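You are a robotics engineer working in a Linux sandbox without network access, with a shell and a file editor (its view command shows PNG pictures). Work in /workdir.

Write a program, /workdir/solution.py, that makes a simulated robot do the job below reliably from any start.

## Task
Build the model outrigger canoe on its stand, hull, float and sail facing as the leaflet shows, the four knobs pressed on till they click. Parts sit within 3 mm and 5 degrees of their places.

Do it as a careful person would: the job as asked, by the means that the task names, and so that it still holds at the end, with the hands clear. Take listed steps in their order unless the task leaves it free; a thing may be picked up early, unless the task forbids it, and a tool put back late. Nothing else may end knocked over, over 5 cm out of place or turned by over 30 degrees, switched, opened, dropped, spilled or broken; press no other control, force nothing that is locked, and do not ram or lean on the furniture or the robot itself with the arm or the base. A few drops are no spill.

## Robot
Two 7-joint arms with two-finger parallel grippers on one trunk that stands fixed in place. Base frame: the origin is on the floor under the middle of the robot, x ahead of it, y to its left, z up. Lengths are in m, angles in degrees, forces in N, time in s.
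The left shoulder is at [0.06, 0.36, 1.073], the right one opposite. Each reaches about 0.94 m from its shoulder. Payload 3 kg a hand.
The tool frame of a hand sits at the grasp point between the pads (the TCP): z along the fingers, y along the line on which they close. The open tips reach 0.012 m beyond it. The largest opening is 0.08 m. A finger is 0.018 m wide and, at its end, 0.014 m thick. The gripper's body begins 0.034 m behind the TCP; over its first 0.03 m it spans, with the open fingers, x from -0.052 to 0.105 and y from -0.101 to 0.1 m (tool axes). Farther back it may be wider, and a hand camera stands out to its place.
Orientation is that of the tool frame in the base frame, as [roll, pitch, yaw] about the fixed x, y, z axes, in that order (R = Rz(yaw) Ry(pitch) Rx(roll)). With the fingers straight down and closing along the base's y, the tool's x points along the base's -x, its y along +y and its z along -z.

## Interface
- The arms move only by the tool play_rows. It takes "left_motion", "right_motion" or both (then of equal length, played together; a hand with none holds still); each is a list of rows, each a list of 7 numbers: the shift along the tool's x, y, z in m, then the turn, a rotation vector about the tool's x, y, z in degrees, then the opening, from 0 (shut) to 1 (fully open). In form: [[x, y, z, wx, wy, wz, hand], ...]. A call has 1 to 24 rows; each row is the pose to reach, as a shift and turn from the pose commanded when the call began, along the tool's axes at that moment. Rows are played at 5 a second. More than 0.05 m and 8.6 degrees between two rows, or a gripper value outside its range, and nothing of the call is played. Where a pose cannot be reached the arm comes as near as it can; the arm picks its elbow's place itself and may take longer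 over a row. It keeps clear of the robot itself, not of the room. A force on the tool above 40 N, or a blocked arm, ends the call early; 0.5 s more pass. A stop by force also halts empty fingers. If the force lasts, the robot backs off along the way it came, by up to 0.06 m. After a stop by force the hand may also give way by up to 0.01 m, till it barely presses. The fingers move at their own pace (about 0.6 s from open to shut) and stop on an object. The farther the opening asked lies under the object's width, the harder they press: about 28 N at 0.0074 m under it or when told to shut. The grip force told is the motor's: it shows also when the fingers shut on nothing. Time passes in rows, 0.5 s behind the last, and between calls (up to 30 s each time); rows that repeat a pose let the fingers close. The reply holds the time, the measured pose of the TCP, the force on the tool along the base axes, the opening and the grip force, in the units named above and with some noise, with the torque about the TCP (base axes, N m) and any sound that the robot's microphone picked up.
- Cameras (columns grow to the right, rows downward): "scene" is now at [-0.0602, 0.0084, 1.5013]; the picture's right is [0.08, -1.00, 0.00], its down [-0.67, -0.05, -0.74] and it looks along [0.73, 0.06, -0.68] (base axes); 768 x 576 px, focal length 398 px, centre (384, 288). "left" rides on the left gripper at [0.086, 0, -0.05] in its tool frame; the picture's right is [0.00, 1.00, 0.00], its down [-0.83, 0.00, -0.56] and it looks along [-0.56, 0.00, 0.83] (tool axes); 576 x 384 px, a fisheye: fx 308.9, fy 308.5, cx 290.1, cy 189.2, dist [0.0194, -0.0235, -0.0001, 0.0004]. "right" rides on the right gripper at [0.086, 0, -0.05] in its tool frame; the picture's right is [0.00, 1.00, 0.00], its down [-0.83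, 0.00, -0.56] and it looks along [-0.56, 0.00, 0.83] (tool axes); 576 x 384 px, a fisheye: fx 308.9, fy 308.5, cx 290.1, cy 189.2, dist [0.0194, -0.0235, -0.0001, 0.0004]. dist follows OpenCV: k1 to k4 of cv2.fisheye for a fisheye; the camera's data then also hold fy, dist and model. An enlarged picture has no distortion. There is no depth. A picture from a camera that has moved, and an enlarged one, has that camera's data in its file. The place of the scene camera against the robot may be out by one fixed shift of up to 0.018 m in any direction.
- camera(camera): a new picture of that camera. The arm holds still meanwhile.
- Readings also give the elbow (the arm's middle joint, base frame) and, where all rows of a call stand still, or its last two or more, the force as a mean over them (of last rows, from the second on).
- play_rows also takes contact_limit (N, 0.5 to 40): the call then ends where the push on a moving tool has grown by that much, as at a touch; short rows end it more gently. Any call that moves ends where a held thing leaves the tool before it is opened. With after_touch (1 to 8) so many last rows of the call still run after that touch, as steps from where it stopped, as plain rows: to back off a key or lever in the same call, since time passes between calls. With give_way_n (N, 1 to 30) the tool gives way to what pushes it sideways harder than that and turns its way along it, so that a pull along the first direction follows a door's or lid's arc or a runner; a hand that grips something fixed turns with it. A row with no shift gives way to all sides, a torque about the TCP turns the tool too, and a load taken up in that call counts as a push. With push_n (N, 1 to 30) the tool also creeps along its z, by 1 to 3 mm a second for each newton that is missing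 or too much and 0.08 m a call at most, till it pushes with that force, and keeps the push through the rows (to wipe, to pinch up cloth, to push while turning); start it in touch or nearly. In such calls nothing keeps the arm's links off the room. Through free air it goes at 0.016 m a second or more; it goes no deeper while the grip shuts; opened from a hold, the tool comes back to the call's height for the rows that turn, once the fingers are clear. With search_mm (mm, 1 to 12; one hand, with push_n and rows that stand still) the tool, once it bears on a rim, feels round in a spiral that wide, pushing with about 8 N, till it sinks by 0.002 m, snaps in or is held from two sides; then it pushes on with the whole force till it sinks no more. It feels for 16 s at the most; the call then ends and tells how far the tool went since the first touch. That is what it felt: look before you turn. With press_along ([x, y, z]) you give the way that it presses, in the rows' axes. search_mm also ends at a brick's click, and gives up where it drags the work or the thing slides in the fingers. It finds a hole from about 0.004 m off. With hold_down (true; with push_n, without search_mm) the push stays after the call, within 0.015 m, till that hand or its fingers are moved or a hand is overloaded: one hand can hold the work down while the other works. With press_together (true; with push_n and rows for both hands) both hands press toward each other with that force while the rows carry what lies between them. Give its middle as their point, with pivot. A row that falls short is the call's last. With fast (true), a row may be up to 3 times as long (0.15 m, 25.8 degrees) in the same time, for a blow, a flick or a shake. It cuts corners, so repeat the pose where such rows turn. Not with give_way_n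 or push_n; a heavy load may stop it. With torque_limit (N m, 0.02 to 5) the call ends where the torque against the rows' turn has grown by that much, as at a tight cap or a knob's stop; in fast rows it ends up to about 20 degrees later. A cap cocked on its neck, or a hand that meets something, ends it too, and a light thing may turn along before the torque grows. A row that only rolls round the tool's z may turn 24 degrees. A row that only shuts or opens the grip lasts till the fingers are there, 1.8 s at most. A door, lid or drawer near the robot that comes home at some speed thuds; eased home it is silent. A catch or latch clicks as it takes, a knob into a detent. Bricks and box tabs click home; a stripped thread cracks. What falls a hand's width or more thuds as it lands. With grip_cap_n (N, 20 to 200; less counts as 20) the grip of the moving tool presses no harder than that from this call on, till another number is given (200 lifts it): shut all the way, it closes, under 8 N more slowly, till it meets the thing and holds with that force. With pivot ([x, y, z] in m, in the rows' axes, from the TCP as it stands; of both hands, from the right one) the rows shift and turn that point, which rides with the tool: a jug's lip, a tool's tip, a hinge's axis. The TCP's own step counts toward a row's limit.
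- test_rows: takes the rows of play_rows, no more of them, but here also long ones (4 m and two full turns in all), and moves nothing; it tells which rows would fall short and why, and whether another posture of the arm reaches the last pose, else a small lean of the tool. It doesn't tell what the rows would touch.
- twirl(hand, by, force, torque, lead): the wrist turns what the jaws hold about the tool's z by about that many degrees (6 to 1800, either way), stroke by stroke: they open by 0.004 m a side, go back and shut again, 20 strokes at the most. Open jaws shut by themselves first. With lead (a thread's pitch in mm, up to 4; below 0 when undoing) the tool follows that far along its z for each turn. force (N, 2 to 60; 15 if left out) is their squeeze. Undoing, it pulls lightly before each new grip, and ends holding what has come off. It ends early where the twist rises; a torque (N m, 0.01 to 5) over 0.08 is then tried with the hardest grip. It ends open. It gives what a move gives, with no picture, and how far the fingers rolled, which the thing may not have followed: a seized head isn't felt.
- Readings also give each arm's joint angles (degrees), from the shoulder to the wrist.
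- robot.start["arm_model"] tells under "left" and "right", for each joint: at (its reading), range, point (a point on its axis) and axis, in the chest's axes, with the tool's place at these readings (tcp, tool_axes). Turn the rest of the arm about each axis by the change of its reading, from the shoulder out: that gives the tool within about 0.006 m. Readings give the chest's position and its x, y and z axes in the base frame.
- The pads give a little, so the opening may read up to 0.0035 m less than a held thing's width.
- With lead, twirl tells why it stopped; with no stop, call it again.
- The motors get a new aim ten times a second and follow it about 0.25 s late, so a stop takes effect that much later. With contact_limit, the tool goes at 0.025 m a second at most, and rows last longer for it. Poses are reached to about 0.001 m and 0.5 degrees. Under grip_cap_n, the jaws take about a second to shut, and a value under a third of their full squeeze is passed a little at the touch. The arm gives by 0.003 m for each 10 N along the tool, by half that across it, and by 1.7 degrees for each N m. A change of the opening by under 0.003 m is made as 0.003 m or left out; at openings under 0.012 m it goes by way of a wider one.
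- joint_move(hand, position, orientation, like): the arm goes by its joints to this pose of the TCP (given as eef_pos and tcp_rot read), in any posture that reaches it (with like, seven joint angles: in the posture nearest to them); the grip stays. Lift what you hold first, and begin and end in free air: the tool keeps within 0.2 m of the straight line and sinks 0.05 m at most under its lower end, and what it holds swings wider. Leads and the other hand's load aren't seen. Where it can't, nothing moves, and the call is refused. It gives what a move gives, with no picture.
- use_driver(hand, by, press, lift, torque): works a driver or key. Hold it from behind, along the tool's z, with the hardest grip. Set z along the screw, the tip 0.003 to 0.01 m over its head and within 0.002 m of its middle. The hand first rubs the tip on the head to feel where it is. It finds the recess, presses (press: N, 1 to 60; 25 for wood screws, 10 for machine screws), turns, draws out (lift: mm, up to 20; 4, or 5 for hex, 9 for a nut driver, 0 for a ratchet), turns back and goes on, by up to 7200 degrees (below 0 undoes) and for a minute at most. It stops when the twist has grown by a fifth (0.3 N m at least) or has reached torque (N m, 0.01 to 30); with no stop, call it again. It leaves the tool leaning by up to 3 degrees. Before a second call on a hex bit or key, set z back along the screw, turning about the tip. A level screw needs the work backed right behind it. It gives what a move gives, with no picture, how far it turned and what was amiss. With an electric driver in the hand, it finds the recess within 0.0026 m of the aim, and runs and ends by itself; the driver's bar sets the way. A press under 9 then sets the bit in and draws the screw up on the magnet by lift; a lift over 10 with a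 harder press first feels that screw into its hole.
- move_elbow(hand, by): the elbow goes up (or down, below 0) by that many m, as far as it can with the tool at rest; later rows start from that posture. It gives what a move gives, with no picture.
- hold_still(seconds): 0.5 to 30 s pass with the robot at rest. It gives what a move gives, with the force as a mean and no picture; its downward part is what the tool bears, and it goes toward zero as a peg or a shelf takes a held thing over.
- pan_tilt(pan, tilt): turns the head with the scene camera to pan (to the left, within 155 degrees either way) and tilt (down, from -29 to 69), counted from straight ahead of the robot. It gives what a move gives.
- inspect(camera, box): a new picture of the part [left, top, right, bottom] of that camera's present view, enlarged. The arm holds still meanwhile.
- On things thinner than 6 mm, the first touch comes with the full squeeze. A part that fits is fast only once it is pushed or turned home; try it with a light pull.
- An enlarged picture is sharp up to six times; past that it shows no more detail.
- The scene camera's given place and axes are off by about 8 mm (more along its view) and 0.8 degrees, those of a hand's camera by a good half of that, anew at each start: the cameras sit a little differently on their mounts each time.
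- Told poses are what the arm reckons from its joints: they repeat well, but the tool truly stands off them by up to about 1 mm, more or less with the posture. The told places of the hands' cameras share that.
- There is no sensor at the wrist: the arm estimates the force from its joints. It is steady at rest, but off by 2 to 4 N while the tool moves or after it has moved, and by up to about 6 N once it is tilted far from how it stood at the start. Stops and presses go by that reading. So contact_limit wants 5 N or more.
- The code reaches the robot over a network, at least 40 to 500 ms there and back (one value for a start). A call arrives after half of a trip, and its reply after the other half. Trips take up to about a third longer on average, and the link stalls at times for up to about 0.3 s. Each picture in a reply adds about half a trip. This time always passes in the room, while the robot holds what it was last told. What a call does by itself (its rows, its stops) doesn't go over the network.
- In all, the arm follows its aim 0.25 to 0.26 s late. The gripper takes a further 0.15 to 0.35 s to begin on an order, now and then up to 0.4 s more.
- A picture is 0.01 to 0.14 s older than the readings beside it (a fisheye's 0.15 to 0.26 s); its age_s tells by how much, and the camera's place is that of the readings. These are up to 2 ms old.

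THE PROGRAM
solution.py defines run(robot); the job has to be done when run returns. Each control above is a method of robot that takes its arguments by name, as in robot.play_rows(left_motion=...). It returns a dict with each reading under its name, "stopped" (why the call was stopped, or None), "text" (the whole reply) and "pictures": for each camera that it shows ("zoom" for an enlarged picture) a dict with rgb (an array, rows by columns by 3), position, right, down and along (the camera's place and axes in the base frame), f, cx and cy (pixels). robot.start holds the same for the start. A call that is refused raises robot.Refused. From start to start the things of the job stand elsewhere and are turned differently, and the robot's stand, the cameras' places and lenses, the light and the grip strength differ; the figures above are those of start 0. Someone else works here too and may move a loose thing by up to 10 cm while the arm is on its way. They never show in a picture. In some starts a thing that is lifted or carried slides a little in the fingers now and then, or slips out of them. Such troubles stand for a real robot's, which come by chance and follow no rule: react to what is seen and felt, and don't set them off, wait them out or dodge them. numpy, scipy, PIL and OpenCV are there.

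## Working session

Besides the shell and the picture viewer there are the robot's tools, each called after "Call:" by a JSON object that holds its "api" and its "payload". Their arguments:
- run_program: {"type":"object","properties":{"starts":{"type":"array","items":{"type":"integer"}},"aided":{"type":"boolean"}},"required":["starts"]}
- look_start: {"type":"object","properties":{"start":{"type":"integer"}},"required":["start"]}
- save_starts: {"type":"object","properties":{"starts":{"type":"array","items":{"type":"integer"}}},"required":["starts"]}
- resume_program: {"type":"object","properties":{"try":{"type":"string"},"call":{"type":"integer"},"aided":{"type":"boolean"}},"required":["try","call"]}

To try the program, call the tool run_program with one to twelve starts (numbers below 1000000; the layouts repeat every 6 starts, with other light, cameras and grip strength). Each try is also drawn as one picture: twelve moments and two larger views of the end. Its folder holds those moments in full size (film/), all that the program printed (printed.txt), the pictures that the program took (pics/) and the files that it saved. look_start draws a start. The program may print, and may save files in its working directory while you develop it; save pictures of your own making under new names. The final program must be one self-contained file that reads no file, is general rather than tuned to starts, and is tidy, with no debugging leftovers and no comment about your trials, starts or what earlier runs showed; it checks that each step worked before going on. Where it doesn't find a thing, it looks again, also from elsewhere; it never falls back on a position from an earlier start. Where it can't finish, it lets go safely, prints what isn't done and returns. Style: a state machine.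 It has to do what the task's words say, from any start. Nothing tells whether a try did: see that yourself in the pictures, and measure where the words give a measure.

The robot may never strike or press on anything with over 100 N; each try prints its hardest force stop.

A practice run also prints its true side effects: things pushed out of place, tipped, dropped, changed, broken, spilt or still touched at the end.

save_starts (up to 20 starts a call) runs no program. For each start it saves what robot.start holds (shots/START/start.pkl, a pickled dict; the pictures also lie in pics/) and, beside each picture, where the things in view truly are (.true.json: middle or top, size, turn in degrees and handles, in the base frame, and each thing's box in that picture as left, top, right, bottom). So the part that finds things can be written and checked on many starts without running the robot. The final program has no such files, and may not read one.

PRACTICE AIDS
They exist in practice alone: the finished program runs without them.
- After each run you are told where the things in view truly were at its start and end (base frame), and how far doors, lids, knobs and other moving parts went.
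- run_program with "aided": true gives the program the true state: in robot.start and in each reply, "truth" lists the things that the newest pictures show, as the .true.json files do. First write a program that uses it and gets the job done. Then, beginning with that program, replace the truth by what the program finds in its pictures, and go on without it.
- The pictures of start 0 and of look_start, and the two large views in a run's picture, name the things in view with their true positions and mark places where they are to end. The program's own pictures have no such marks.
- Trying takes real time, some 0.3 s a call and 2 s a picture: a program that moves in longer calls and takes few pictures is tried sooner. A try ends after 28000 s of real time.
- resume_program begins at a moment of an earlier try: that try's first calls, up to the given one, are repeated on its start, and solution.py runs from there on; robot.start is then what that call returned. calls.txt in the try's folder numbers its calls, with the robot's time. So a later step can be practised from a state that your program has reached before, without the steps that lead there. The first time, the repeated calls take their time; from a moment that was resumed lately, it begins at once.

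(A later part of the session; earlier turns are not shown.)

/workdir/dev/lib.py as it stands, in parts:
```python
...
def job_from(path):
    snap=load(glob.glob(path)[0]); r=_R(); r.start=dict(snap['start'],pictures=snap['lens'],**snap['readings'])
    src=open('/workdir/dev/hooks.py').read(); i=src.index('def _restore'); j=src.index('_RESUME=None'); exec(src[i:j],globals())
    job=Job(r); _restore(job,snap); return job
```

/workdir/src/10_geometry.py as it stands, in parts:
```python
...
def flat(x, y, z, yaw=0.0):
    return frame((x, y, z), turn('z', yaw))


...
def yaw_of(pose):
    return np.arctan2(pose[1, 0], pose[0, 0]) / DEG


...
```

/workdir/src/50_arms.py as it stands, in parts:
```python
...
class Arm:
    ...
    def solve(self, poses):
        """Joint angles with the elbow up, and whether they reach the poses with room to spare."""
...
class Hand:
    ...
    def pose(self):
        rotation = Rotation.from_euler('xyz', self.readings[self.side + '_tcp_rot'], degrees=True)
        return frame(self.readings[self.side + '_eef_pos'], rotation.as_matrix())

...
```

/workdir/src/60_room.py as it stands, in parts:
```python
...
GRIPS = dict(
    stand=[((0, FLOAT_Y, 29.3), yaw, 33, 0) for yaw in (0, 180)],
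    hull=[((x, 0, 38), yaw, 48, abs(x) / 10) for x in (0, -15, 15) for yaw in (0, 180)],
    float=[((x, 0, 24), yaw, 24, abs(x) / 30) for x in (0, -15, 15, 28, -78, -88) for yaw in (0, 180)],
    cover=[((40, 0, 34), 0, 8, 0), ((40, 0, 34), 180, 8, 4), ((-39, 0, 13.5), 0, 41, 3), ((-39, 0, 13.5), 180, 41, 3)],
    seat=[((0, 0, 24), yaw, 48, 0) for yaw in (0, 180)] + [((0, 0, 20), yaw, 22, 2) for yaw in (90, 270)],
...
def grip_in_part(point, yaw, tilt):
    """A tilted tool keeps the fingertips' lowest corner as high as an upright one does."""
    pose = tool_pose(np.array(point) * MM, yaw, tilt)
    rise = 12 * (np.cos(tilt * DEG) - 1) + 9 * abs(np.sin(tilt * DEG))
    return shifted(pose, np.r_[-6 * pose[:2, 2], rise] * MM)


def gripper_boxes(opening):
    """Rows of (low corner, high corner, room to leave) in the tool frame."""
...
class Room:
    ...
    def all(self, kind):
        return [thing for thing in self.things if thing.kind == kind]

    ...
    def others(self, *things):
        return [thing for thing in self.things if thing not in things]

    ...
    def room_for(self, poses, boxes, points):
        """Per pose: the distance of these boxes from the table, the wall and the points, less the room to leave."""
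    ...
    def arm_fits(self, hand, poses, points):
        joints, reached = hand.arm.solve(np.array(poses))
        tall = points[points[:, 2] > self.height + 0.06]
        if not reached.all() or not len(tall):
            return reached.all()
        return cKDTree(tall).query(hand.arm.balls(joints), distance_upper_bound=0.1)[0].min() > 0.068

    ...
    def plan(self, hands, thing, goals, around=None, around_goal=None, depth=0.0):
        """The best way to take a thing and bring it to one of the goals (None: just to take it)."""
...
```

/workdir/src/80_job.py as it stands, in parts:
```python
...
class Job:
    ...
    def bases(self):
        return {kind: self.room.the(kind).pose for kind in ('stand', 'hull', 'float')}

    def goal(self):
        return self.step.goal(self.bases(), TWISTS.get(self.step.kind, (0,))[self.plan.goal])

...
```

```bash
cd /workdir; cat dev/hooks.py dev/lib.py dev/build.py dev/show.py dev/l.sh; ls runs shots; cat dev/ba.py
```

```text
# ======== development hooks (not part of the final program) ========
import pickle, time, traceback
from PIL import Image
np.set_printoptions(precision=2,suppress=True,linewidth=170)
_LOG=open('log.txt','w',buffering=1); _N=dict(call=0,view=0,job=None,last=None)
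def _log(*a): print(*a,file=_LOG)
def _mm(d): return (d*[1e3,1e3,1e3,1/DEG,1/DEG,1/DEG]).round(2)
_say=say
def say(*w):
    _log('SAY',*[x for x in w if '\n' not in str(x)])
    if not str(w[0]).startswith((' ','time')) and '\n' not in str(w[0]): _say(*w)
_call=Hand.call
def _c(self,name,**kw):
    r=_call(self,name,**kw); _N['call']+=1
    if name!='inspect':
        m=kw.get(self.side+'_motion'); t=r['text']; extra=[l for l in t.split('\n') if not l.startswith(('left_','right_','time_s','chest','head pan','left j','right j'))]
        _log(f"c{_N['call']} {r['time_s']} {name} {self.side[0]}",len(m) if m else '',{k:v for k,v in kw.items() if 'motion' not in k} or '',(self.pose[:3,3]*1e3).round(1),'yaw %.0f'%(heading(self.pose)/DEG),'F',self.force,'w %.1f g %.0f'%(self.width*1e3,r[self.side+'_grip_force']),'j3 %.0f j7 %.0f ey %.2f'%(*(self.joints[[2,6]]/DEG),r[self.side+'_elbow'][1]),' | '.join(extra))
    return r
Hand.call=_c
def _flush():
    v=_N['last']
    if v is None: return
    _N['last']=None; im=v.rgb.copy()
    for kind,pose,scene,_ in v.fits:
        for u,w in Outline(v,SHAPES[kind],pose,scene,4).pixels: cv2.circle(im,(int(u*16),int(w*16)),8,(0,255,0),-1,cv2.LINE_AA,4)
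    Image.fromarray(im).save('v%03d.jpg'%v.n,quality=88)
    pickle.dump(dict(png=cv2.imencode('.png',v.rgb)[1],f=v.f,cx=v.centre[0]+.5,cy=v.centre[1]+.5,pose=v.pose,tcp=v.tcp,width=v.width,side=v.side,things=v.things,fits=[(k,p,e) for k,p,s,e in v.fits],call=v.call),open('v%03d.pkl'%v.n,'wb'))
_look=Hand.look
def _l(self,*a,**k):
    _flush(); v=_look(self,*a,**k); _N['view']+=1; v.n=_N['view']; v.fits=[]; v.tcp=self.pose; v.width=self.width; v.side=self.side; v.call=_N['call']; _N['last']=v
    v.things=[(t.kind,t.pose,t.step and t.step.name) for t in _N['job'].room.things]; _log(f"c{_N['call']} view {v.n} {self.side} f={v.f:.0f}"); return v
Hand.look=_l
_sight=sight
def sight(view,thing,spread,scene):
    f=_sight(view,thing,spread,scene); view.fits.append((thing.kind,f.pose,scene,(thing.pose,spread)))
    if _N['job'].state_name not in('survey',): _log(f'   fit {thing.kind} q {f.quality:.2f} c {f.colour:.2f} n {f.points:.0f} d',_mm(difference(f.pose,thing.pose)),'sd %.2f'%(1e3*np.sqrt(np.diag(f.spread))[:3].max()),'at',(f.pose[:3,3]*1e3).round(1),'%.1f'%yaw_of(f.pose),(f.pose[:2,2]/DEG).round(1))
    return f
sight=sight
def _wrap(name):
    fn=getattr(Job,name)
    def w(self):
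        self.state_name=name; _log(f"== {name} {self.step.name if self.step else ''} (call {_N['call']}, {time.process_time():.0f}s cpu)")
        pickle.dump(_snapshot(self),open(f"s{_N['call']:04d}_{name}.pkl",'wb'))
        r=fn(self)
        if name=='survey':
            for t in self.room.things: _log('   ',t.kind,(t.middle*1e3).round(),round(yaw_of(t.pose)),round(lean_of(t.pose)),t.step and t.step.name)
            _log('    table',self.room.height,self.room.front,self.room.right,self.room.left)
        return r
    w.__name__=name; setattr(Job,name,w)
import inspect as _insp
_src=[n for n,f in vars(Job).items() if callable(f)]
for _n in _src[_src.index('calibrate'):]: _wrap(_n)
def _snapshot(job):
    def enc(x):
        if isinstance(x,Hand): return ('H',x.side)
        if isinstance(x,Step): return ('S',STEPS.index(x))
        if isinstance(x,Thing): return ('T',job.room.things.index(x)) if x in job.room.things else None
        if isinstance(x,Plan): return ('P',{k:enc(v) for k,v in vars(x).items()})
        if isinstance(x,Load): return ('L',{k:enc(v) for k,v in vars(x).items()})
        return ('V',x)
    return dict(things=[{k:enc(v) for k,v in vars(t).items()} for t in job.room.things],room={k:v for k,v in vars(job.room).items() if k!='things'},
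        job={k:enc(v) for k,v in vars(job).items() if k not in('hands','room') and not callable(v)},hands={s:dict(mount=enc(h.mount),opening=enc(h.opening),load=enc(h.load)) for s,h in job.hands.items()},
        start={k:v for k,v in _N['start'].items() if k in('arm_model','chest position','chest axes')},lens={s:{k:(v if k!='rgb' else np.zeros(v.shape[:2]+(0,))) for k,v in h.lens.items()} for s,h in job.hands.items()},call=_N['call'],
        readings={k:v for k,v in job.hands['left'].readings.items() if k.startswith(('left','right'))})
def _restore(job,snap):
    def dec(e):
        if e is None: return None
        t,x=e
        return job.hands[x] if t=='H' else STEPS[x] if t=='S' else job.room.things[x] if t=='T' else Plan(**{k:dec(v) for k,v in x.items()}) if t=='P' else Load(**{k:dec(v) for k,v in x.items()}) if t=='L' else x
    vars(job.room).update(snap['room']); job.room.things=[Thing(**{k:dec(v) for k,v in t.items()}) for t in snap['things']]
    for k,v in snap['job'].items(): setattr(job,k,dec(v))
    for s,d in snap['hands'].items():
        for k,v in d.items(): setattr(job.hands[s],k,dec(v))
_RESUME=None
def run(robot):
    snap=None
    if _RESUME:
        import base64; snap=pickle.loads(base64.b64decode(_RESUME))
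        robot.start.update(snap['start']); robot.start['pictures']=snap['lens']; _N['call']=snap['call']
    _N['start']=robot.start; job=_N['job']=Job(robot); job.state_name=''
    if snap:
        _restore(job,snap); job.calibrate=getattr(job,job.state_name)
    try: job.run()
    except Exception: _log(traceback.format_exc()); raise
    finally: _flush()
import pickle, glob, os, sys, time
from PIL import Image
def _load(*names):
    for n in names:
        exec(compile(open(n).read(),n,'exec'),globals())
def load(f): return pickle.load(open(f,'rb'))
_load(*sorted(glob.glob('/workdir/src/*.py')))
np.set_printoptions(precision=3,suppress=True,linewidth=200)
def draw(view,scene,k=1,im=None,col=(0,255,0)):
    if im is None: im=cv2.resize(view.rgb,None,fx=k,fy=k,interpolation=cv2.INTER_CUBIC)
    for pr in scene:
        o=Outline(view,pr[0],pr[1],[q for q in scene if q is not pr],spacing=4)
        for u,v in (o.pixels+0.5)*k-0.5: cv2.circle(im,(int(round(u*16)),int(round(v*16))),10,col,-1,cv2.LINE_AA,4)
    return im
def grid(ims,cols,f='/workdir/pics/m.png'):
    w=max(i.shape[1] for i in ims); h=max(i.shape[0] for i in ims)
    W=np.zeros((h*((len(ims)+cols-1)//cols),w*cols,3),np.uint8)
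    for k,i in enumerate(ims): W[(k//cols)*h:(k//cols)*h+i.shape[0],(k%cols)*w:(k%cols)*w+i.shape[1]]=i
    Image.fromarray(W).save(f)
def told_pose(picture):
    axes = np.column_stack([picture['right'], picture['down'], picture['along']])
    return frame(picture['position'], Rotation.from_matrix(axes).as_matrix())
def tcp_of(p):
    h='left' if p['name'][0]=='l' else 'right'; r=p['read']
    return frame(r[h+'_eef_pos'],Rotation.from_euler('xyz',r[h+'_tcp_rot'],degrees=True).as_matrix()), r[h+'_grip_width']
NOM=frame((0.086,0,-0.0507),Rotation.from_matrix(np.c_[[0,1,0],[-.8273,0,-.5618],[-.5618,0,.8273]]).as_matrix())
def mmdeg(d): return d*[1e3,1e3,1e3,1/DEG,1/DEG,1/DEG]
import json
KIND={'canoe stand':'stand','canoe hull':'hull','outrigger float':'float','canoe sail':'sail','deck cover':'cover','canoe seat':'seat','cross boom':'boom','boom knob':'knob','mast holder':'holder','leaflet':'leaflet'}
def truth(s):
    out={}
    for f in glob.glob(f'/workdir/shots/{s}/pics/*.true.json'):
        for t in json.load(open(f))['things']:
            k=KIND.get(t['name'])
            if k and t['centre'][0]<1.12: out[(k,tuple(t['centre']))]=t
    res=[]
    for (k,c),t in out.items():
        m=SHAPES[k].middle*[1,1,0]
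        p=flat(c[0],c[1],0.74,t['yaw'])@frame(-m)
        if k=='sail':
            h=[u for (kk,_),u in out.items() if kk=='holder']; p=flat(*h[0]['centre'][:2],0.7475,t['yaw']) if h else raised(p,0.0075)
        res.append((k,p))
    return res
def cover_shape_(w):
    cov=Shape(); s=w*500
    for e in(-1,1):
        cov.box((-12,12),sorted((e*(s-2),e*(s+17))),(-9,12),'x'); cov.prism([(-13,e*(s+5)),(13,e*(s+5)),(13,e*(s+30)),(-13,e*(s+30))],-36,-6,'x')
    cov.box((-25,25),(-101,101),(-100,-32),'x'); return cov.finish()
def view_of(run,n):
    d=load(glob.glob(f'/workdir/runs/{run}*')[0]+f'/v{n:03d}.pkl')
    v=View(dict(rgb=cv2.imdecode(d['png'],1),f=d['f'],cx=d['cx'],cy=d['cy']),d['pose'],[(gripper_cover(d['width']),d['tcp'])]); v.d=d
    return v
class _R:
    class Refused(Exception): pass
def job_from(path):
    snap=load(glob.glob(path)[0]); r=_R(); r.start=dict(snap['start'],pictures=snap['lens'],**snap['readings'])
    src=open('/workdir/dev/hooks.py').read(); i=src.index('def _restore'); j=src.index('_RESUME=None'); exec(src[i:j],globals())
    job=Job(r); _restore(job,snap); return job
"""build.py [final] | [resume snapshot.pkl] [extra files]"""
import glob,sys,base64
text=''.join(open(f).read() for f in sorted(glob.glob('/workdir/src/*.py'))).rstrip()+'\n'
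args=sys.argv[1:]
if args[:1]!=['final']:
    text+='\n\n'+open('/workdir/dev/hooks.py').read()
    for a in args:
        if a.endswith('.pkl'): text+='\n_RESUME=%r\n'%base64.b64encode(open(a,'rb').read())
        else: text+='\n\n'+open(a).read()
open('/workdir/solution.py','w').write(text); compile(text,'solution.py','exec'); print(text.count('\n'),'lines')
"""show.py run cols n n n  -> pics/m.png"""
import sys,glob,numpy as np
from PIL import Image,ImageDraw
d=glob.glob(f'/workdir/runs/{sys.argv[1]}*')[0]; cols=int(sys.argv[2]); ims=[]
for a in sys.argv[3:]:
    if a.startswith('r'):
        import pickle,cv2; im=Image.fromarray(cv2.imdecode(pickle.load(open(f'{d}/v{int(a[1:]):03d}.pkl','rb'))['png'],1))
    else: im=Image.open(f'{d}/v{int(a):03d}.jpg')
    ImageDraw.Draw(im).text((4,4),a,fill=(255,255,0)); ims.append(im)
W=Image.new('RGB',(576*cols,576*((len(ims)+cols-1)//cols)))
for k,i in enumerate(ims): W.paste(i,(k%cols*576,k//cols*576))
if W.width>1500: W=W.resize((1500,W.height*1500//W.width),Image.LANCZOS)
W.save('/workdir/pics/m.png')
#!/bin/bash
# l.sh run [pattern]: the log without plain moves
grep -v "play_rows.*[0-9] $\| view " /workdir/runs/$1*/log.txt | cut -c1-${2:-150}
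runs:
002_start1
003_start0
004_start0
005_start0
006_start0
007_start0
008_start0
008_start1
008_start10
008_start11
008_start2
008_start3
008_start4
008_start5
008_start6
008_start7
008_start8
008_start9
009_start0
010_start0
011_start0
012_start0
013_start0
014_start0
015_start0
016_start0
017_start0
018_start0
019_start0
020_start0
021_start0
022_start0
023_start0

shots:
0
1
10
11
2
3
4
5
6
7
8
9
import sys,time; sys.path.insert(0,'/workdir/dev')
from oldlib import *
import scipy.sparse as sp, scipy.sparse.linalg as spl
T=0.74
OBJ=[('stand',.804,.092,-93),('hull',.643,.061,-81),('float',.865,.28,0),('cover',.842,.444,35),('cover',.826,.35,163),('seat',.606,.308,-85),('seat',.707,.4,-92),
('boom',.788,-.093,-10),('boom',.809,-.151,2),('knob',.655,-.194,160),('knob',.641,-.245,145),('knob',.697,-.166,165),('knob',.706,-.224,162),('holder',.796,-.229,155)]
files=[f for f in sorted(glob.glob('runs/007_start0/[lr]_*.pkl')) if not any(k in f for k in('fing','held','under','sailabove','sailS'))]
pics=[load(f) for f in files]; views=[View(p) for p in pics]; told=[v.pose.copy() for v in views]
hand=[0 if p['name'][0]=='l' else 1 for p in pics]
NOM=frame((0.086,0,-0.0507),np.c_[[0,1,0],[-.8273,0,-.5618],[-.5618,0,.8273]])
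cov=Shape()
for e in(-1,1):
    cov.box((-13,13),sorted((e*38,e*58)),(-10,14),'x'); cov.box((-14,14),sorted((e*44,e*70)),(-36,-6),'x')
cov.box((-25,25),(-101,101),(-100,-32),'x'); cov.finish()
try: st=load('dev/ba_state.pkl')
except: st=dict(mount=[np.eye(4),np.eye(4)],corr=[np.zeros(6) for v in views],poses=[flat(x,y,T,a) for n,x,y,a in OBJ],P=dict(P0))
for k in P0: st['P'].setdefault(k,P0[k])
FIXED=set('st_L st_W h_x1 h_x2 h_x3 h_x4 h_x5 f_x1 f_x2 f_x3 f_x5 f_x6 f_x7 c_x0 c_x1 c_x2 c_x3 k_hole'.split())|{k for k in P0 if k[:3] in('pad','fin')}
def setviews():
    for v,t,h,c in zip(views,told,hand,st['corr']):
        v.pose=nudged(t,c)@st['mount'][h]
        v.covers=[(cov,t@inverse(NOM))]
def step(sig_mm,free_views,free_dims,free_poses=True):
    setviews(); P=st['P']; M=pmodels(P)
    names=[k for k in P0 if k not in FIXED] if free_dims else []
    dL={}
    for j,k in enumerate(names):
        Q=dict(P); Q[k]+=0.01; M2=pmodels(Q)
        for n in M:
            d=(M2[n].lines[:,:6]-M[n].lines[:,:6])/0.01
            if np.abs(d).max()>1e-9: dL.setdefault(n,[]).append((j,d))
    scene=[(M[o[0]],p) for o,p in zip(OBJ,st['poses'])]
    nv,no=len(views),len(OBJ); iM,iV,iO,iZ=0,12,12+6*nv,12+6*nv+3*no; iD=iZ+1; N=iD+len(names)
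    H=np.zeros((N,N)); g=np.zeros(N); res=[]
    for vi,v in enumerate(views):
        for oi,pr in enumerate(scene):
            c=carry(pr[1],pr[0].middle); d=(c-v.pose[:3,3])@v.pose[:3,2]
            if d<0.05 or d>0.42: continue
            ppm=v.f/d*MM; sig=max(sig_mm*ppm,0.7); 
            o=Outline(v,pr[0],pr[1],[q for q in scene if q is not pr],int(3*sig)+2)
            if len(o.line)<8: continue
            off,cl=o.peaks(); k=cl*np.exp(-0.5*(off/sig)**2); w=k.sum(1); r=(k*off).sum(1)/(w+1e-9); w=w/(w+0.15)*o.weight
            J=o.slopes(pr[1]); Jc=o.slopes(pr[1]).copy()
            pts=carry(pr[1],o.local); s=J[:,:3]
            Jv=-np.c_[s,np.cross(pts-told[vi][:3,3],s)]
            Rv=v.pose[:3,:3]; Jm=-np.c_[s@Rv,np.cross(pts-v.pose[:3,3],s)@Rv]
            cols=[np.arange(6)+6*hand[vi],iV+6*vi+np.arange(6),iO+3*oi+np.arange(3),[iZ]]; B=[Jm,Jv,J[:,[0,1,5]],J[:,2:3]]
            sl=s@pr[1][:3,:3]
            for j,dd in dL.get(OBJ[oi][0],[]):
                dp=dd[o.line,:3]*(1-o.share[:,None])+dd[o.line,3:]*o.share[:,None]
                cols.append([iD+j]); B.append(np.sum(dp*sl,1,keepdims=True))
            cols=np.concatenate(cols); B=np.hstack(B); W=w/(max(0.25*ppm,1.0)**2+0.3*sig**2)
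            H[np.ix_(cols,cols)]+=B.T@(B*W[:,None]); g[cols]+=B.T@(W*r); res.append((w.sum(),(w*(r/ppm)**2).sum(),o.weight.sum()))
    pri=np.zeros(N); x0=np.zeros(N)
    pri[:12]=np.tile([5e-3]*3+[.01]*3,2)
    pri[iV:iO]=np.tile([.6e-3]*3+[.1*DEG]*3,nv) if free_views else 1e-7; x0[iV:iO]=np.concatenate(st['corr'])
    pri[iO:iZ]=np.tile([.4e-3,.4e-3,.4*DEG],no) if free_poses else 1e-7
    x0[iO:iZ]=np.concatenate([[p[0,3]-o[1],p[1,3]-o[2],((yaw_of(p)-o[3]+180)%360-180)*DEG] for p,o in zip(st['poses'],OBJ)])
    pri[iZ]=2e-4; x0[iZ]=st['poses'][0][2,3]-T; pri[iD:]=1.0
    H+=np.diag(pri**-2); g-=x0*pri**-2; dx=np.linalg.solve(H,g)
    for h in(0,1): st['mount'][h]=st['mount'][h]@nudged(np.eye(4),dx[6*h:6*h+6])
    for i in range(nv): st['corr'][i]=st['corr'][i]+dx[iV+6*i:iV+6*i+6]
    for i in range(no): a=dx[iO+3*i:iO+3*i+3]; st['poses'][i]=nudged(st['poses'][i],np.array([a[0],a[1],dx[iZ],0,0,a[2]]))
    for j,k in enumerate(names): P[k]+=dx[iD+j]
    res=np.sum(res,0); print(sig_mm,'rms %.3f inl %.2f'%(np.sqrt(res[1]/res[0]),res[0]/res[2]),[difference(m,np.eye(4))*[1e3,1e3,1e3,57.3,57.3,57.3] for m in st['mount']],flush=True)
def save(): pickle.dump(st,open('dev/ba_state.pkl','wb'))
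def show(names,f='pics/m.png',cols=3):
    setviews(); M=pmodels(st['P']); scene=[(M[o[0]],p) for o,p in zip(OBJ,st['poses'])]
    grid([draw(v,scene) for n in names for v,p in zip(views,pics) if p['name']==n],cols,f)
```

```bash
cd /workdir; ls runs/023_start0 | grep -v "^v\|^s0" ; ls runs/023_start0/film; cat start0/pics/000_scene.json | head -50; ls runs/023_start0/*.png; tail -30 runs/023_start0/log.txt | cut -c1-200
```

```text
calls.txt
film
film.png
log.txt
pics
printed.txt
solution.py
00_0s.png
01_19s.png
02_52s.png
03_72s.png
04_99s.png
05_122s.png
06_156s.png
07_184s.png
08_230s.png
09_275s.png
10_341s.png
11_404s.png
{"position": [-0.0602, 0.0084, 1.5013], "right": [0.0802, -0.9968, 0.0], "down": [-0.6743, -0.0542, -0.7365], "along": [0.7341, 0.0591, -0.6765], "f": 398.2, "cx": 384.0, "cy": 288.0, "age_s": 0.043}runs/023_start0/film.png
SAY   miss [ 0.38 -0.62  0.24]
c206 391.7 play_rows r 6  [621.4   1.5 837.1] yaw -3 F [ 0.8  1.  -1.1] w 13.3 g 28 j3 -11 j7 29 ey -0.20 
SAY   miss [ 0.58 -0.32 -0.46]
c207 393.8 play_rows r 6  [620.5   2.3 838.1] yaw -3 F [ 0.9  1.3 -1. ] w 13.3 g 28 j3 -11 j7 29 ey -0.20 
SAY   miss [-0.32  0.48  0.54]
== enter bow boom (call 207, 63s cpu)
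c208 395.4 play_rows r 4  [620.8   1.7 830.7] yaw -3 F [ 0.4  0.9 -0.9] w 13.3 g 28 j3 -11 j7 29 ey -0.19 
SAY   sunk [-0.05 -0.15 13.64]
c209 view 66 right f=267
   fit boom q 0.83 c 0.98 n 159 d [ 0.22 -0.1   1.14 -0.21 -1.17 -0.15] sd 0.12 at [620.3   1.6 817.5] 177.5 [-0.7  0.2]
   fit hull q 0.87 c 0.84 n 292 d [-0.25 -0.23  0.1  -0.36  0.02 -0.1 ] sd 0.16 at [669.8  57.2 756.1] -91.9 [0.  0.4]
   fit float q 0.91 c 0.96 n 169 d [-0.05  0.81  1.32 -0.26 -0.62  0.1 ] sd 0.30 at [574.4  62.6 757.3] -92.1 [-0.6  0.3]
SAY   entered [ 0.49 -0.65 14.44] [ 0.4  0.9 -0.9] 0.36392707600903457
== seat bow boom (call 209, 64s cpu)
c210 398.7 play_rows r 7  [621.    1.5 816.9] yaw -3 F [0.4 0.2 1.5] w 13.3 g 28 j3 -11 j7 29 ey -0.19 
c211 view 67 right f=268
   fit boom q 0.78 c 0.99 n 142 d [-0.2   0.11 -1.23  0.05  1.05  0.09] sd 0.15 at [620.3   1.5 802.4] 177.6 [0.2 0.1]
   fit hull q 0.87 c 0.94 n 309 d [-0.13 -0.17  0.05 -0.06 -0.01  0.23] sd 0.14 at [669.7  57.  756.1] -91.7 [-0.   0.1]
   fit float q 0.85 c 0.96 n 202 d [-0.36 -0.84  1.14  0.82 -0.28  0.55] sd 0.26 at [574.   61.8 757.1] -91.6 [-0.3 -0.8]
SAY   seated [0.24 0.35 0.22] [0.4 0.2 1.5] 0.06023433654063685
c212 401.4 play_rows r 2  [620.9   1.5 817. ] yaw -3 F [0.4 0.1 1.6] w 21.3 g 0 j3 -11 j7 29 ey -0.19 
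c213 403.3 play_rows r 5  [620.2   2.5 856.7] yaw -3 F [-0.3 -0.2 -1.3] w 21.3 g 0 j3 -11 j7 29 ey -0.20 
== check bow boom (call 213, 65s cpu)
c214 view 68 right f=369
   fit hull q 0.88 c 0.90 n 379 d [ 0.25  0.12 -0.18 -0.08 -0.07  0.05] sd 0.14 at [669.9  57.2 755.8] -91.6 [-0.1  0.1]
   fit boom q 0.84 c 1.00 n 183 d [ 0.19  0.48 -0.11 -0.08 -0.23 -0.05] sd 0.29 at [620.4   1.7 802. ] 177.6 [0.  0.1]
SAY bow boom sits [ 0.19  0.48 -0.11] [-0.08 -0.23 -0.05]
== choose bow boom (call 214, 65s cpu)
== pick stern boom (call 214, 65s cpu)
SAY trouble: no grip serves the stern boom
```

View /workdir/start0/pics/000_scene.png

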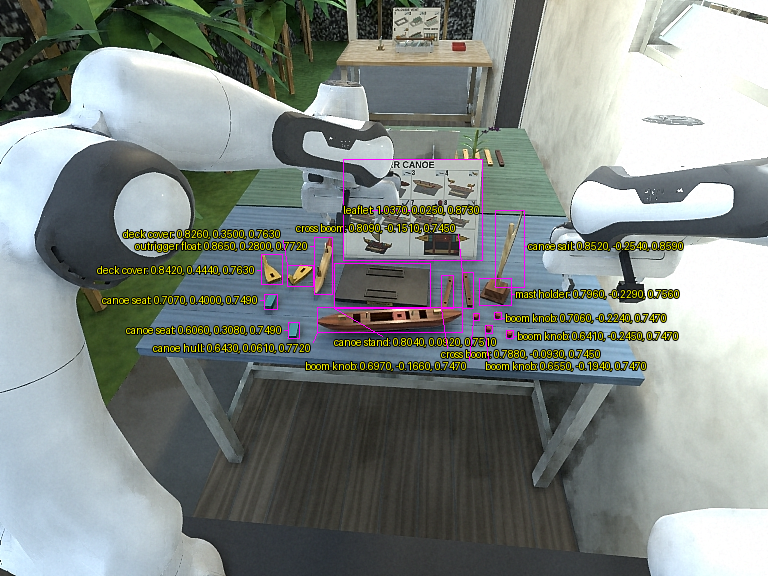

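View /workdir/runs/023_start0/film.png

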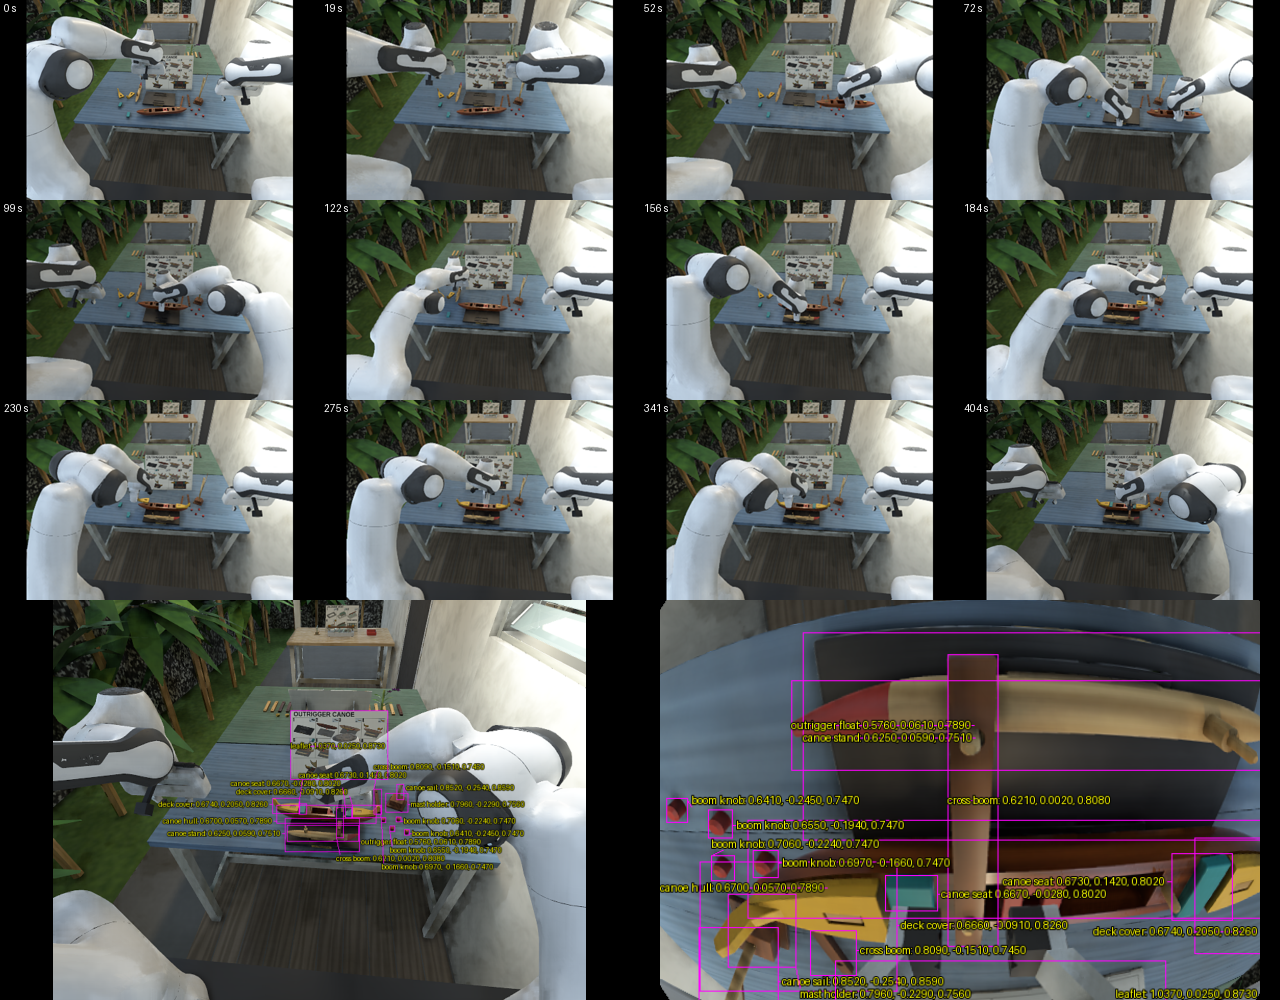

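```bash
cd /workdir; cat > /tmp/a.py <<'E'
exec(open('/workdir/dev/lib.py').read())
job=job_from('runs/023_start0/s0214_pick.pkl'); room=job.room
for t in room.things:
    if not t.step and t.kind not in('sail',): t.pose=flat(*t.pose[:2,3],0.74,yaw_of(t.pose))
step=job.step; thing=[t for t in room.all('boom') if not t.step][0]
goals=[step.goal(job.bases(),tw) for tw in (0,180)]
t0=time.time(); p=room.plan(list(job.hands.values()),thing,goals,None,None,step.depth); print(p and (p.hand.side,p.grip,p.cost,p.goal),time.time()-t0)
here=np.concatenate([o.cloud for o in room.things]); there=np.concatenate([o.cloud for o in room.others(thing)])
h=job.hands['right']
for point,yaw,w,c in GRIPS['boom']:
  for tilt in (-8,0,8,16):
    g=grip_in_part(point,yaw,tilt)
    r=h.arm.solve((thing.pose@g)[None])[1][0]
    if not r: continue
    a=room.room_for([thing.pose@g],gripper_boxes(0.026),here)[0]
    b=[(h.arm.solve((G@g)[None])[1][0],room.room_for([G@g],gripper_boxes(0.021),there)[0]) for G in goals]
    print(point[0],yaw,tilt,'pick',a.argmin(),round(a.min()*1e3,1),room.arm_fits(h,[thing.pose@g],here),[(bool(x),int(y.argmin()),round(float(y.min())*1e3,1)) for x,y in b])
E
python3 /tmp/a.py
```

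```text
('right', array([[ 0.99 , -0.   ,  0.139, -0.061],
       [-0.   , -1.   , -0.   ,  0.   ],
       [ 0.139,  0.   , -0.99 ,  0.015],
       [ 0.   ,  0.   ,  0.   ,  1.   ]]), np.float64(4.457238076104066), 0) 1.6190612316131592
-60 0 -8 pick 4 -3.0 True [(True, 9, 5.5), (False, 6, -0.7)]
-60 0 0 pick 3 -1.8 True [(True, 9, 4.4), (True, 6, -0.7)]
-60 0 8 pick 1 -3.0 True [(True, 9, 4.7), (True, 6, -0.7)]
-60 0 16 pick 1 -3.0 False [(True, 9, 5.1), (True, 6, -0.7)]
-60 180 -8 pick 1 -3.0 True [(True, 6, 4.7), (True, 9, -0.7)]
-60 180 0 pick 6 0.8 True [(True, 6, 4.4), (True, 9, -0.7)]
-60 180 8 pick 6 0.8 True [(True, 6, 5.5), (False, 9, -0.7)]
-60 180 16 pick 5 -2.9 True [(True, 9, 6.8), (False, 9, -0.7)]
-48 0 -8 pick 3 0.1 True [(True, 9, 4.4), (True, 6, -0.7)]
-48 0 0 pick 1 -3.0 True [(True, 9, 4.0), (True, 6, -0.7)]
-48 0 8 pick 0 -3.0 True [(True, 9, 4.5), (True, 6, -0.7)]
-48 0 16 pick 0 -3.0 False [(True, 9, 4.8), (True, 6, -0.7)]
-48 180 -8 pick 0 -3.0 True [(True, 6, 4.5), (True, 9, -0.7)]
-48 180 0 pick 1 -3.0 True [(True, 6, 4.0), (True, 9, -0.7)]
-48 180 8 pick 1 0.6 True [(True, 6, 4.4), (True, 9, -0.7)]
-48 180 16 pick 6 0.8 True [(True, 6, 4.8), (False, 9, -0.7)]
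-36 0 -8 pick 0 -3.0 True [(True, 9, 4.8), (True, 6, -0.7)]
-36 0 0 pick 0 -3.0 True [(True, 9, 4.4), (True, 6, -0.7)]
-36 0 8 pick 0 -3.0 False [(True, 9, 5.5), (True, 6, -0.7)]
-36 180 -8 pick 0 -3.0 False [(True, 6, 5.5), (True, 9, -0.7)]
-36 180 0 pick 0 -3.0 True [(True, 6, 4.4), (True, 9, -0.7)]
-36 180 8 pick 0 -3.0 True [(True, 6, 4.8), (True, 9, -0.7)]
-36 180 16 pick 1 -3.0 True [(True, 9, 5.3), (False, 9, -0.7)]
-24 0 -8 pick 0 -3.0 True [(True, 9, 12.6), (True, 6, -0.7)]
-24 0 0 pick 0 -3.0 True [(True, 9, 11.8), (True, 6, -0.7)]
-24 0 8 pick 0 -3.0 False [(True, 9, 11.7), (True, 6, -0.7)]
-24 180 -8 pick 0 -3.0 False [(True, 6, 11.7), (True, 9, -0.7)]
-24 180 0 pick 0 -3.0 True [(True, 6, 11.8), (True, 9, -0.7)]
-24 180 8 pick 0 -3.0 True [(True, 6, 12.6), (True, 9, -0.7)]
-24 180 16 pick 0 -3.0 True [(True, 9, 12.9), (False, 9, -0.7)]
-12 0 -8 pick 0 -3.0 True [(True, 5, 15.0), (True, 6, 2.6)]
-12 0 0 pick 0 -3.0 False [(True, 5, 15.0), (True, 6, 2.4)]
-12 0 8 pick 0 -3.0 False [(True, 5, 15.0), (True, 6, 1.8)]
-12 180 -8 pick 0 -3.0 False [(True, 5, 15.0), (True, 9, 1.8)]
-12 180 0 pick 0 -3.0 False [(True, 5, 15.0), (True, 9, 2.4)]
-12 180 8 pick 0 -3.0 True [(True, 5, 15.0), (True, 9, 2.6)]
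-12 180 16 pick 0 -3.0 True [(True, 5, 15.0), (True, 9, 2.7)]
0 0 -8 pick 0 -3.0 True [(True, 9, 13.8), (True, 6, 14.5)]
0 0 0 pick 0 -3.0 False [(True, 9, 14.2), (True, 6, 14.2)]
0 180 0 pick 0 -3.0 False [(True, 6, 14.2), (True, 9, 14.2)]
0 180 8 pick 0 -3.0 True [(True, 6, 13.8), (True, 9, 14.5)]
0 180 16 pick 0 -3.0 True [(True, 6, 13.1), (True, 9, 14.3)]
12 0 -8 pick 0 -3.0 True [(True, 9, 1.8), (True, 5, 15.0)]
12 0 0 pick 0 -3.0 False [(True, 9, 2.4), (True, 5, 15.0)]
12 180 0 pick 0 -3.0 False [(True, 6, 2.4), (True, 5, 15.0)]
12 180 8 pick 0 -3.0 True [(True, 6, 1.8), (True, 5, 15.0)]
12 180 16 pick 0 -3.0 True [(True, 6, 1.2), (True, 5, 15.0)]
24 0 -8 pick 1 -3.0 False [(True, 9, -0.7), (True, 6, 11.7)]
24 180 8 pick 1 -3.0 False [(True, 6, -0.7), (True, 9, 11.7)]
24 180 16 pick 0 -3.0 True [(True, 6, -0.7), (True, 9, 12.3)]
36 0 -8 pick 1 -3.0 False [(True, 9, -0.7), (True, 6, 5.5)]
36 180 8 pick 1 -3.0 False [(True, 6, -0.7), (True, 9, 5.5)]
36 180 16 pick 1 -3.0 False [(True, 6, -0.7), (True, 6, 6.9)]
48 180 16 pick 1 -3.0 False [(True, 6, -0.7), (True, 9, 4.8)]
60 180 16 pick 1 -3.0 False [(True, 6, -0.7), (True, 9, 5.1)]
```

```bash
cd /workdir; cat > dev/x.py <<'E'
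_r0=_restore
def _restore(job,snap):
    _r0(job,snap)
    for t in job.room.things:
        if not t.step and t.kind not in('sail','stand'): t.pose=flat(*t.pose[:2,3],0.74,yaw_of(t.pose))
E
python3 dev/build.py runs/023_start0/s0214_pick.pkl dev/x.py
```

```text
1575 lines
```

Call:
{"api": "resume_program", "payload": {"try": "023_start0", "call": 214}}

```text
start 0: the program ran to its end; ended at 417 s after 3 calls; force stops 0; side effects: none; picture: runs/024_start0/film.png
truly, at the start (base frame, m): canoe stand middle [0.804, 0.092, 0.751], turned -93.0 degrees; canoe hull middle [0.643, 0.061, 0.772], turned -81.0 degrees; outrigger float middle [0.865, 0.28, 0.772], turned 0.0 degrees; canoe sail middle [0.852, -0.254, 0.859], turned 155.0 degrees; deck cover middle [0.826, 0.35, 0.763], turned 163.0 degrees; canoe seat middle [0.606, 0.308, 0.749], turned -85.0 degrees; cross boom middle [0.788, -0.093, 0.745], turned -10.0 degrees; deck cover middle [0.842, 0.444, 0.763], turned 35.0 degrees; canoe seat middle [0.707, 0.4, 0.749], turned -92.0 degrees; cross boom middle [0.809, -0.151, 0.745], turned 2.0 degrees; boom knob middle [0.655, -0.194, 0.747], turned 160.0 degrees; boom knob middle [0.641, -0.245, 0.747], turned 145.0 degrees; boom knob middle [0.697, -0.166, 0.747], turned 165.0 degrees; boom knob middle [0.706, -0.224, 0.747], turned 162.0 degrees; mast holder middle [0.796, -0.229, 0.756], turned 155.0 degrees; leaflet middle [1.037, 0.025, 0.873], turned -88.0 degrees
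truly, at the end (base frame, m): canoe stand middle [0.625, 0.059, 0.751], turned -92.0 degrees; canoe hull middle [0.67, 0.057, 0.789], turned -92.0 degrees; outrigger float middle [0.576, 0.061, 0.789], turned -92.0 degrees; canoe sail middle [0.852, -0.254, 0.859], turned 155.0 degrees; deck cover middle [0.666, -0.091, 0.826], turned -91.0 degrees; canoe seat middle [0.667, -0.028, 0.802], turned -92.0 degrees; cross boom middle [0.621, 0.002, 0.808], turned 178.0 degrees; deck cover middle [0.674, 0.205, 0.826], turned 88.0 degrees; canoe seat middle [0.673, 0.142, 0.802], turned -91.0 degrees; cross boom middle [0.809, -0.151, 0.745], turned 2.0 degrees; boom knob middle [0.655, -0.194, 0.747], turned 160.0 degrees; boom knob middle [0.641, -0.245, 0.747], turned 145.0 degrees; boom knob middle [0.697, -0.166, 0.747], turned 165.0 degrees; boom knob middle [0.706, -0.224, 0.747], turned 162.0 degrees; mast holder middle [0.796, -0.229, 0.756], turned 155.0 degrees; leaflet middle [1.037, 0.025, 0.873], turned -88.0 degrees
trouble: no grip serves the stern boom
```

```bash
cd /workdir; cat runs/024*/log.txt | cut -c1-200; python3 dev/show.py 024 1 1
```

```text
== pick stern boom (call 214, 1s cpu)
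c215 413.1 play_rows r 20  [ 715.3 -112.6  885.9] yaw 132 F [ 0.3  1.3 -0.5] w 26.3 g 0 j3 7 j7 -102 ey -0.28 
c216 416.0 play_rows r 10  [ 748.2 -153.6  799.2] yaw -179 F [ 0.9  1.4 -0.8] w 26.3 g 0 j3 14 j7 -151 ey -0.32 
c217 view 1 right f=308
   fit boom q 0.96 c 0.99 n 232 d [-0.5   2.39 -1.72  0.01 -0.07  0.36] sd 0.14 at [ 809.2 -150.5  738.3] 1.6 [-0.1 -0. ]
SAY trouble: no grip serves the stern boom
```

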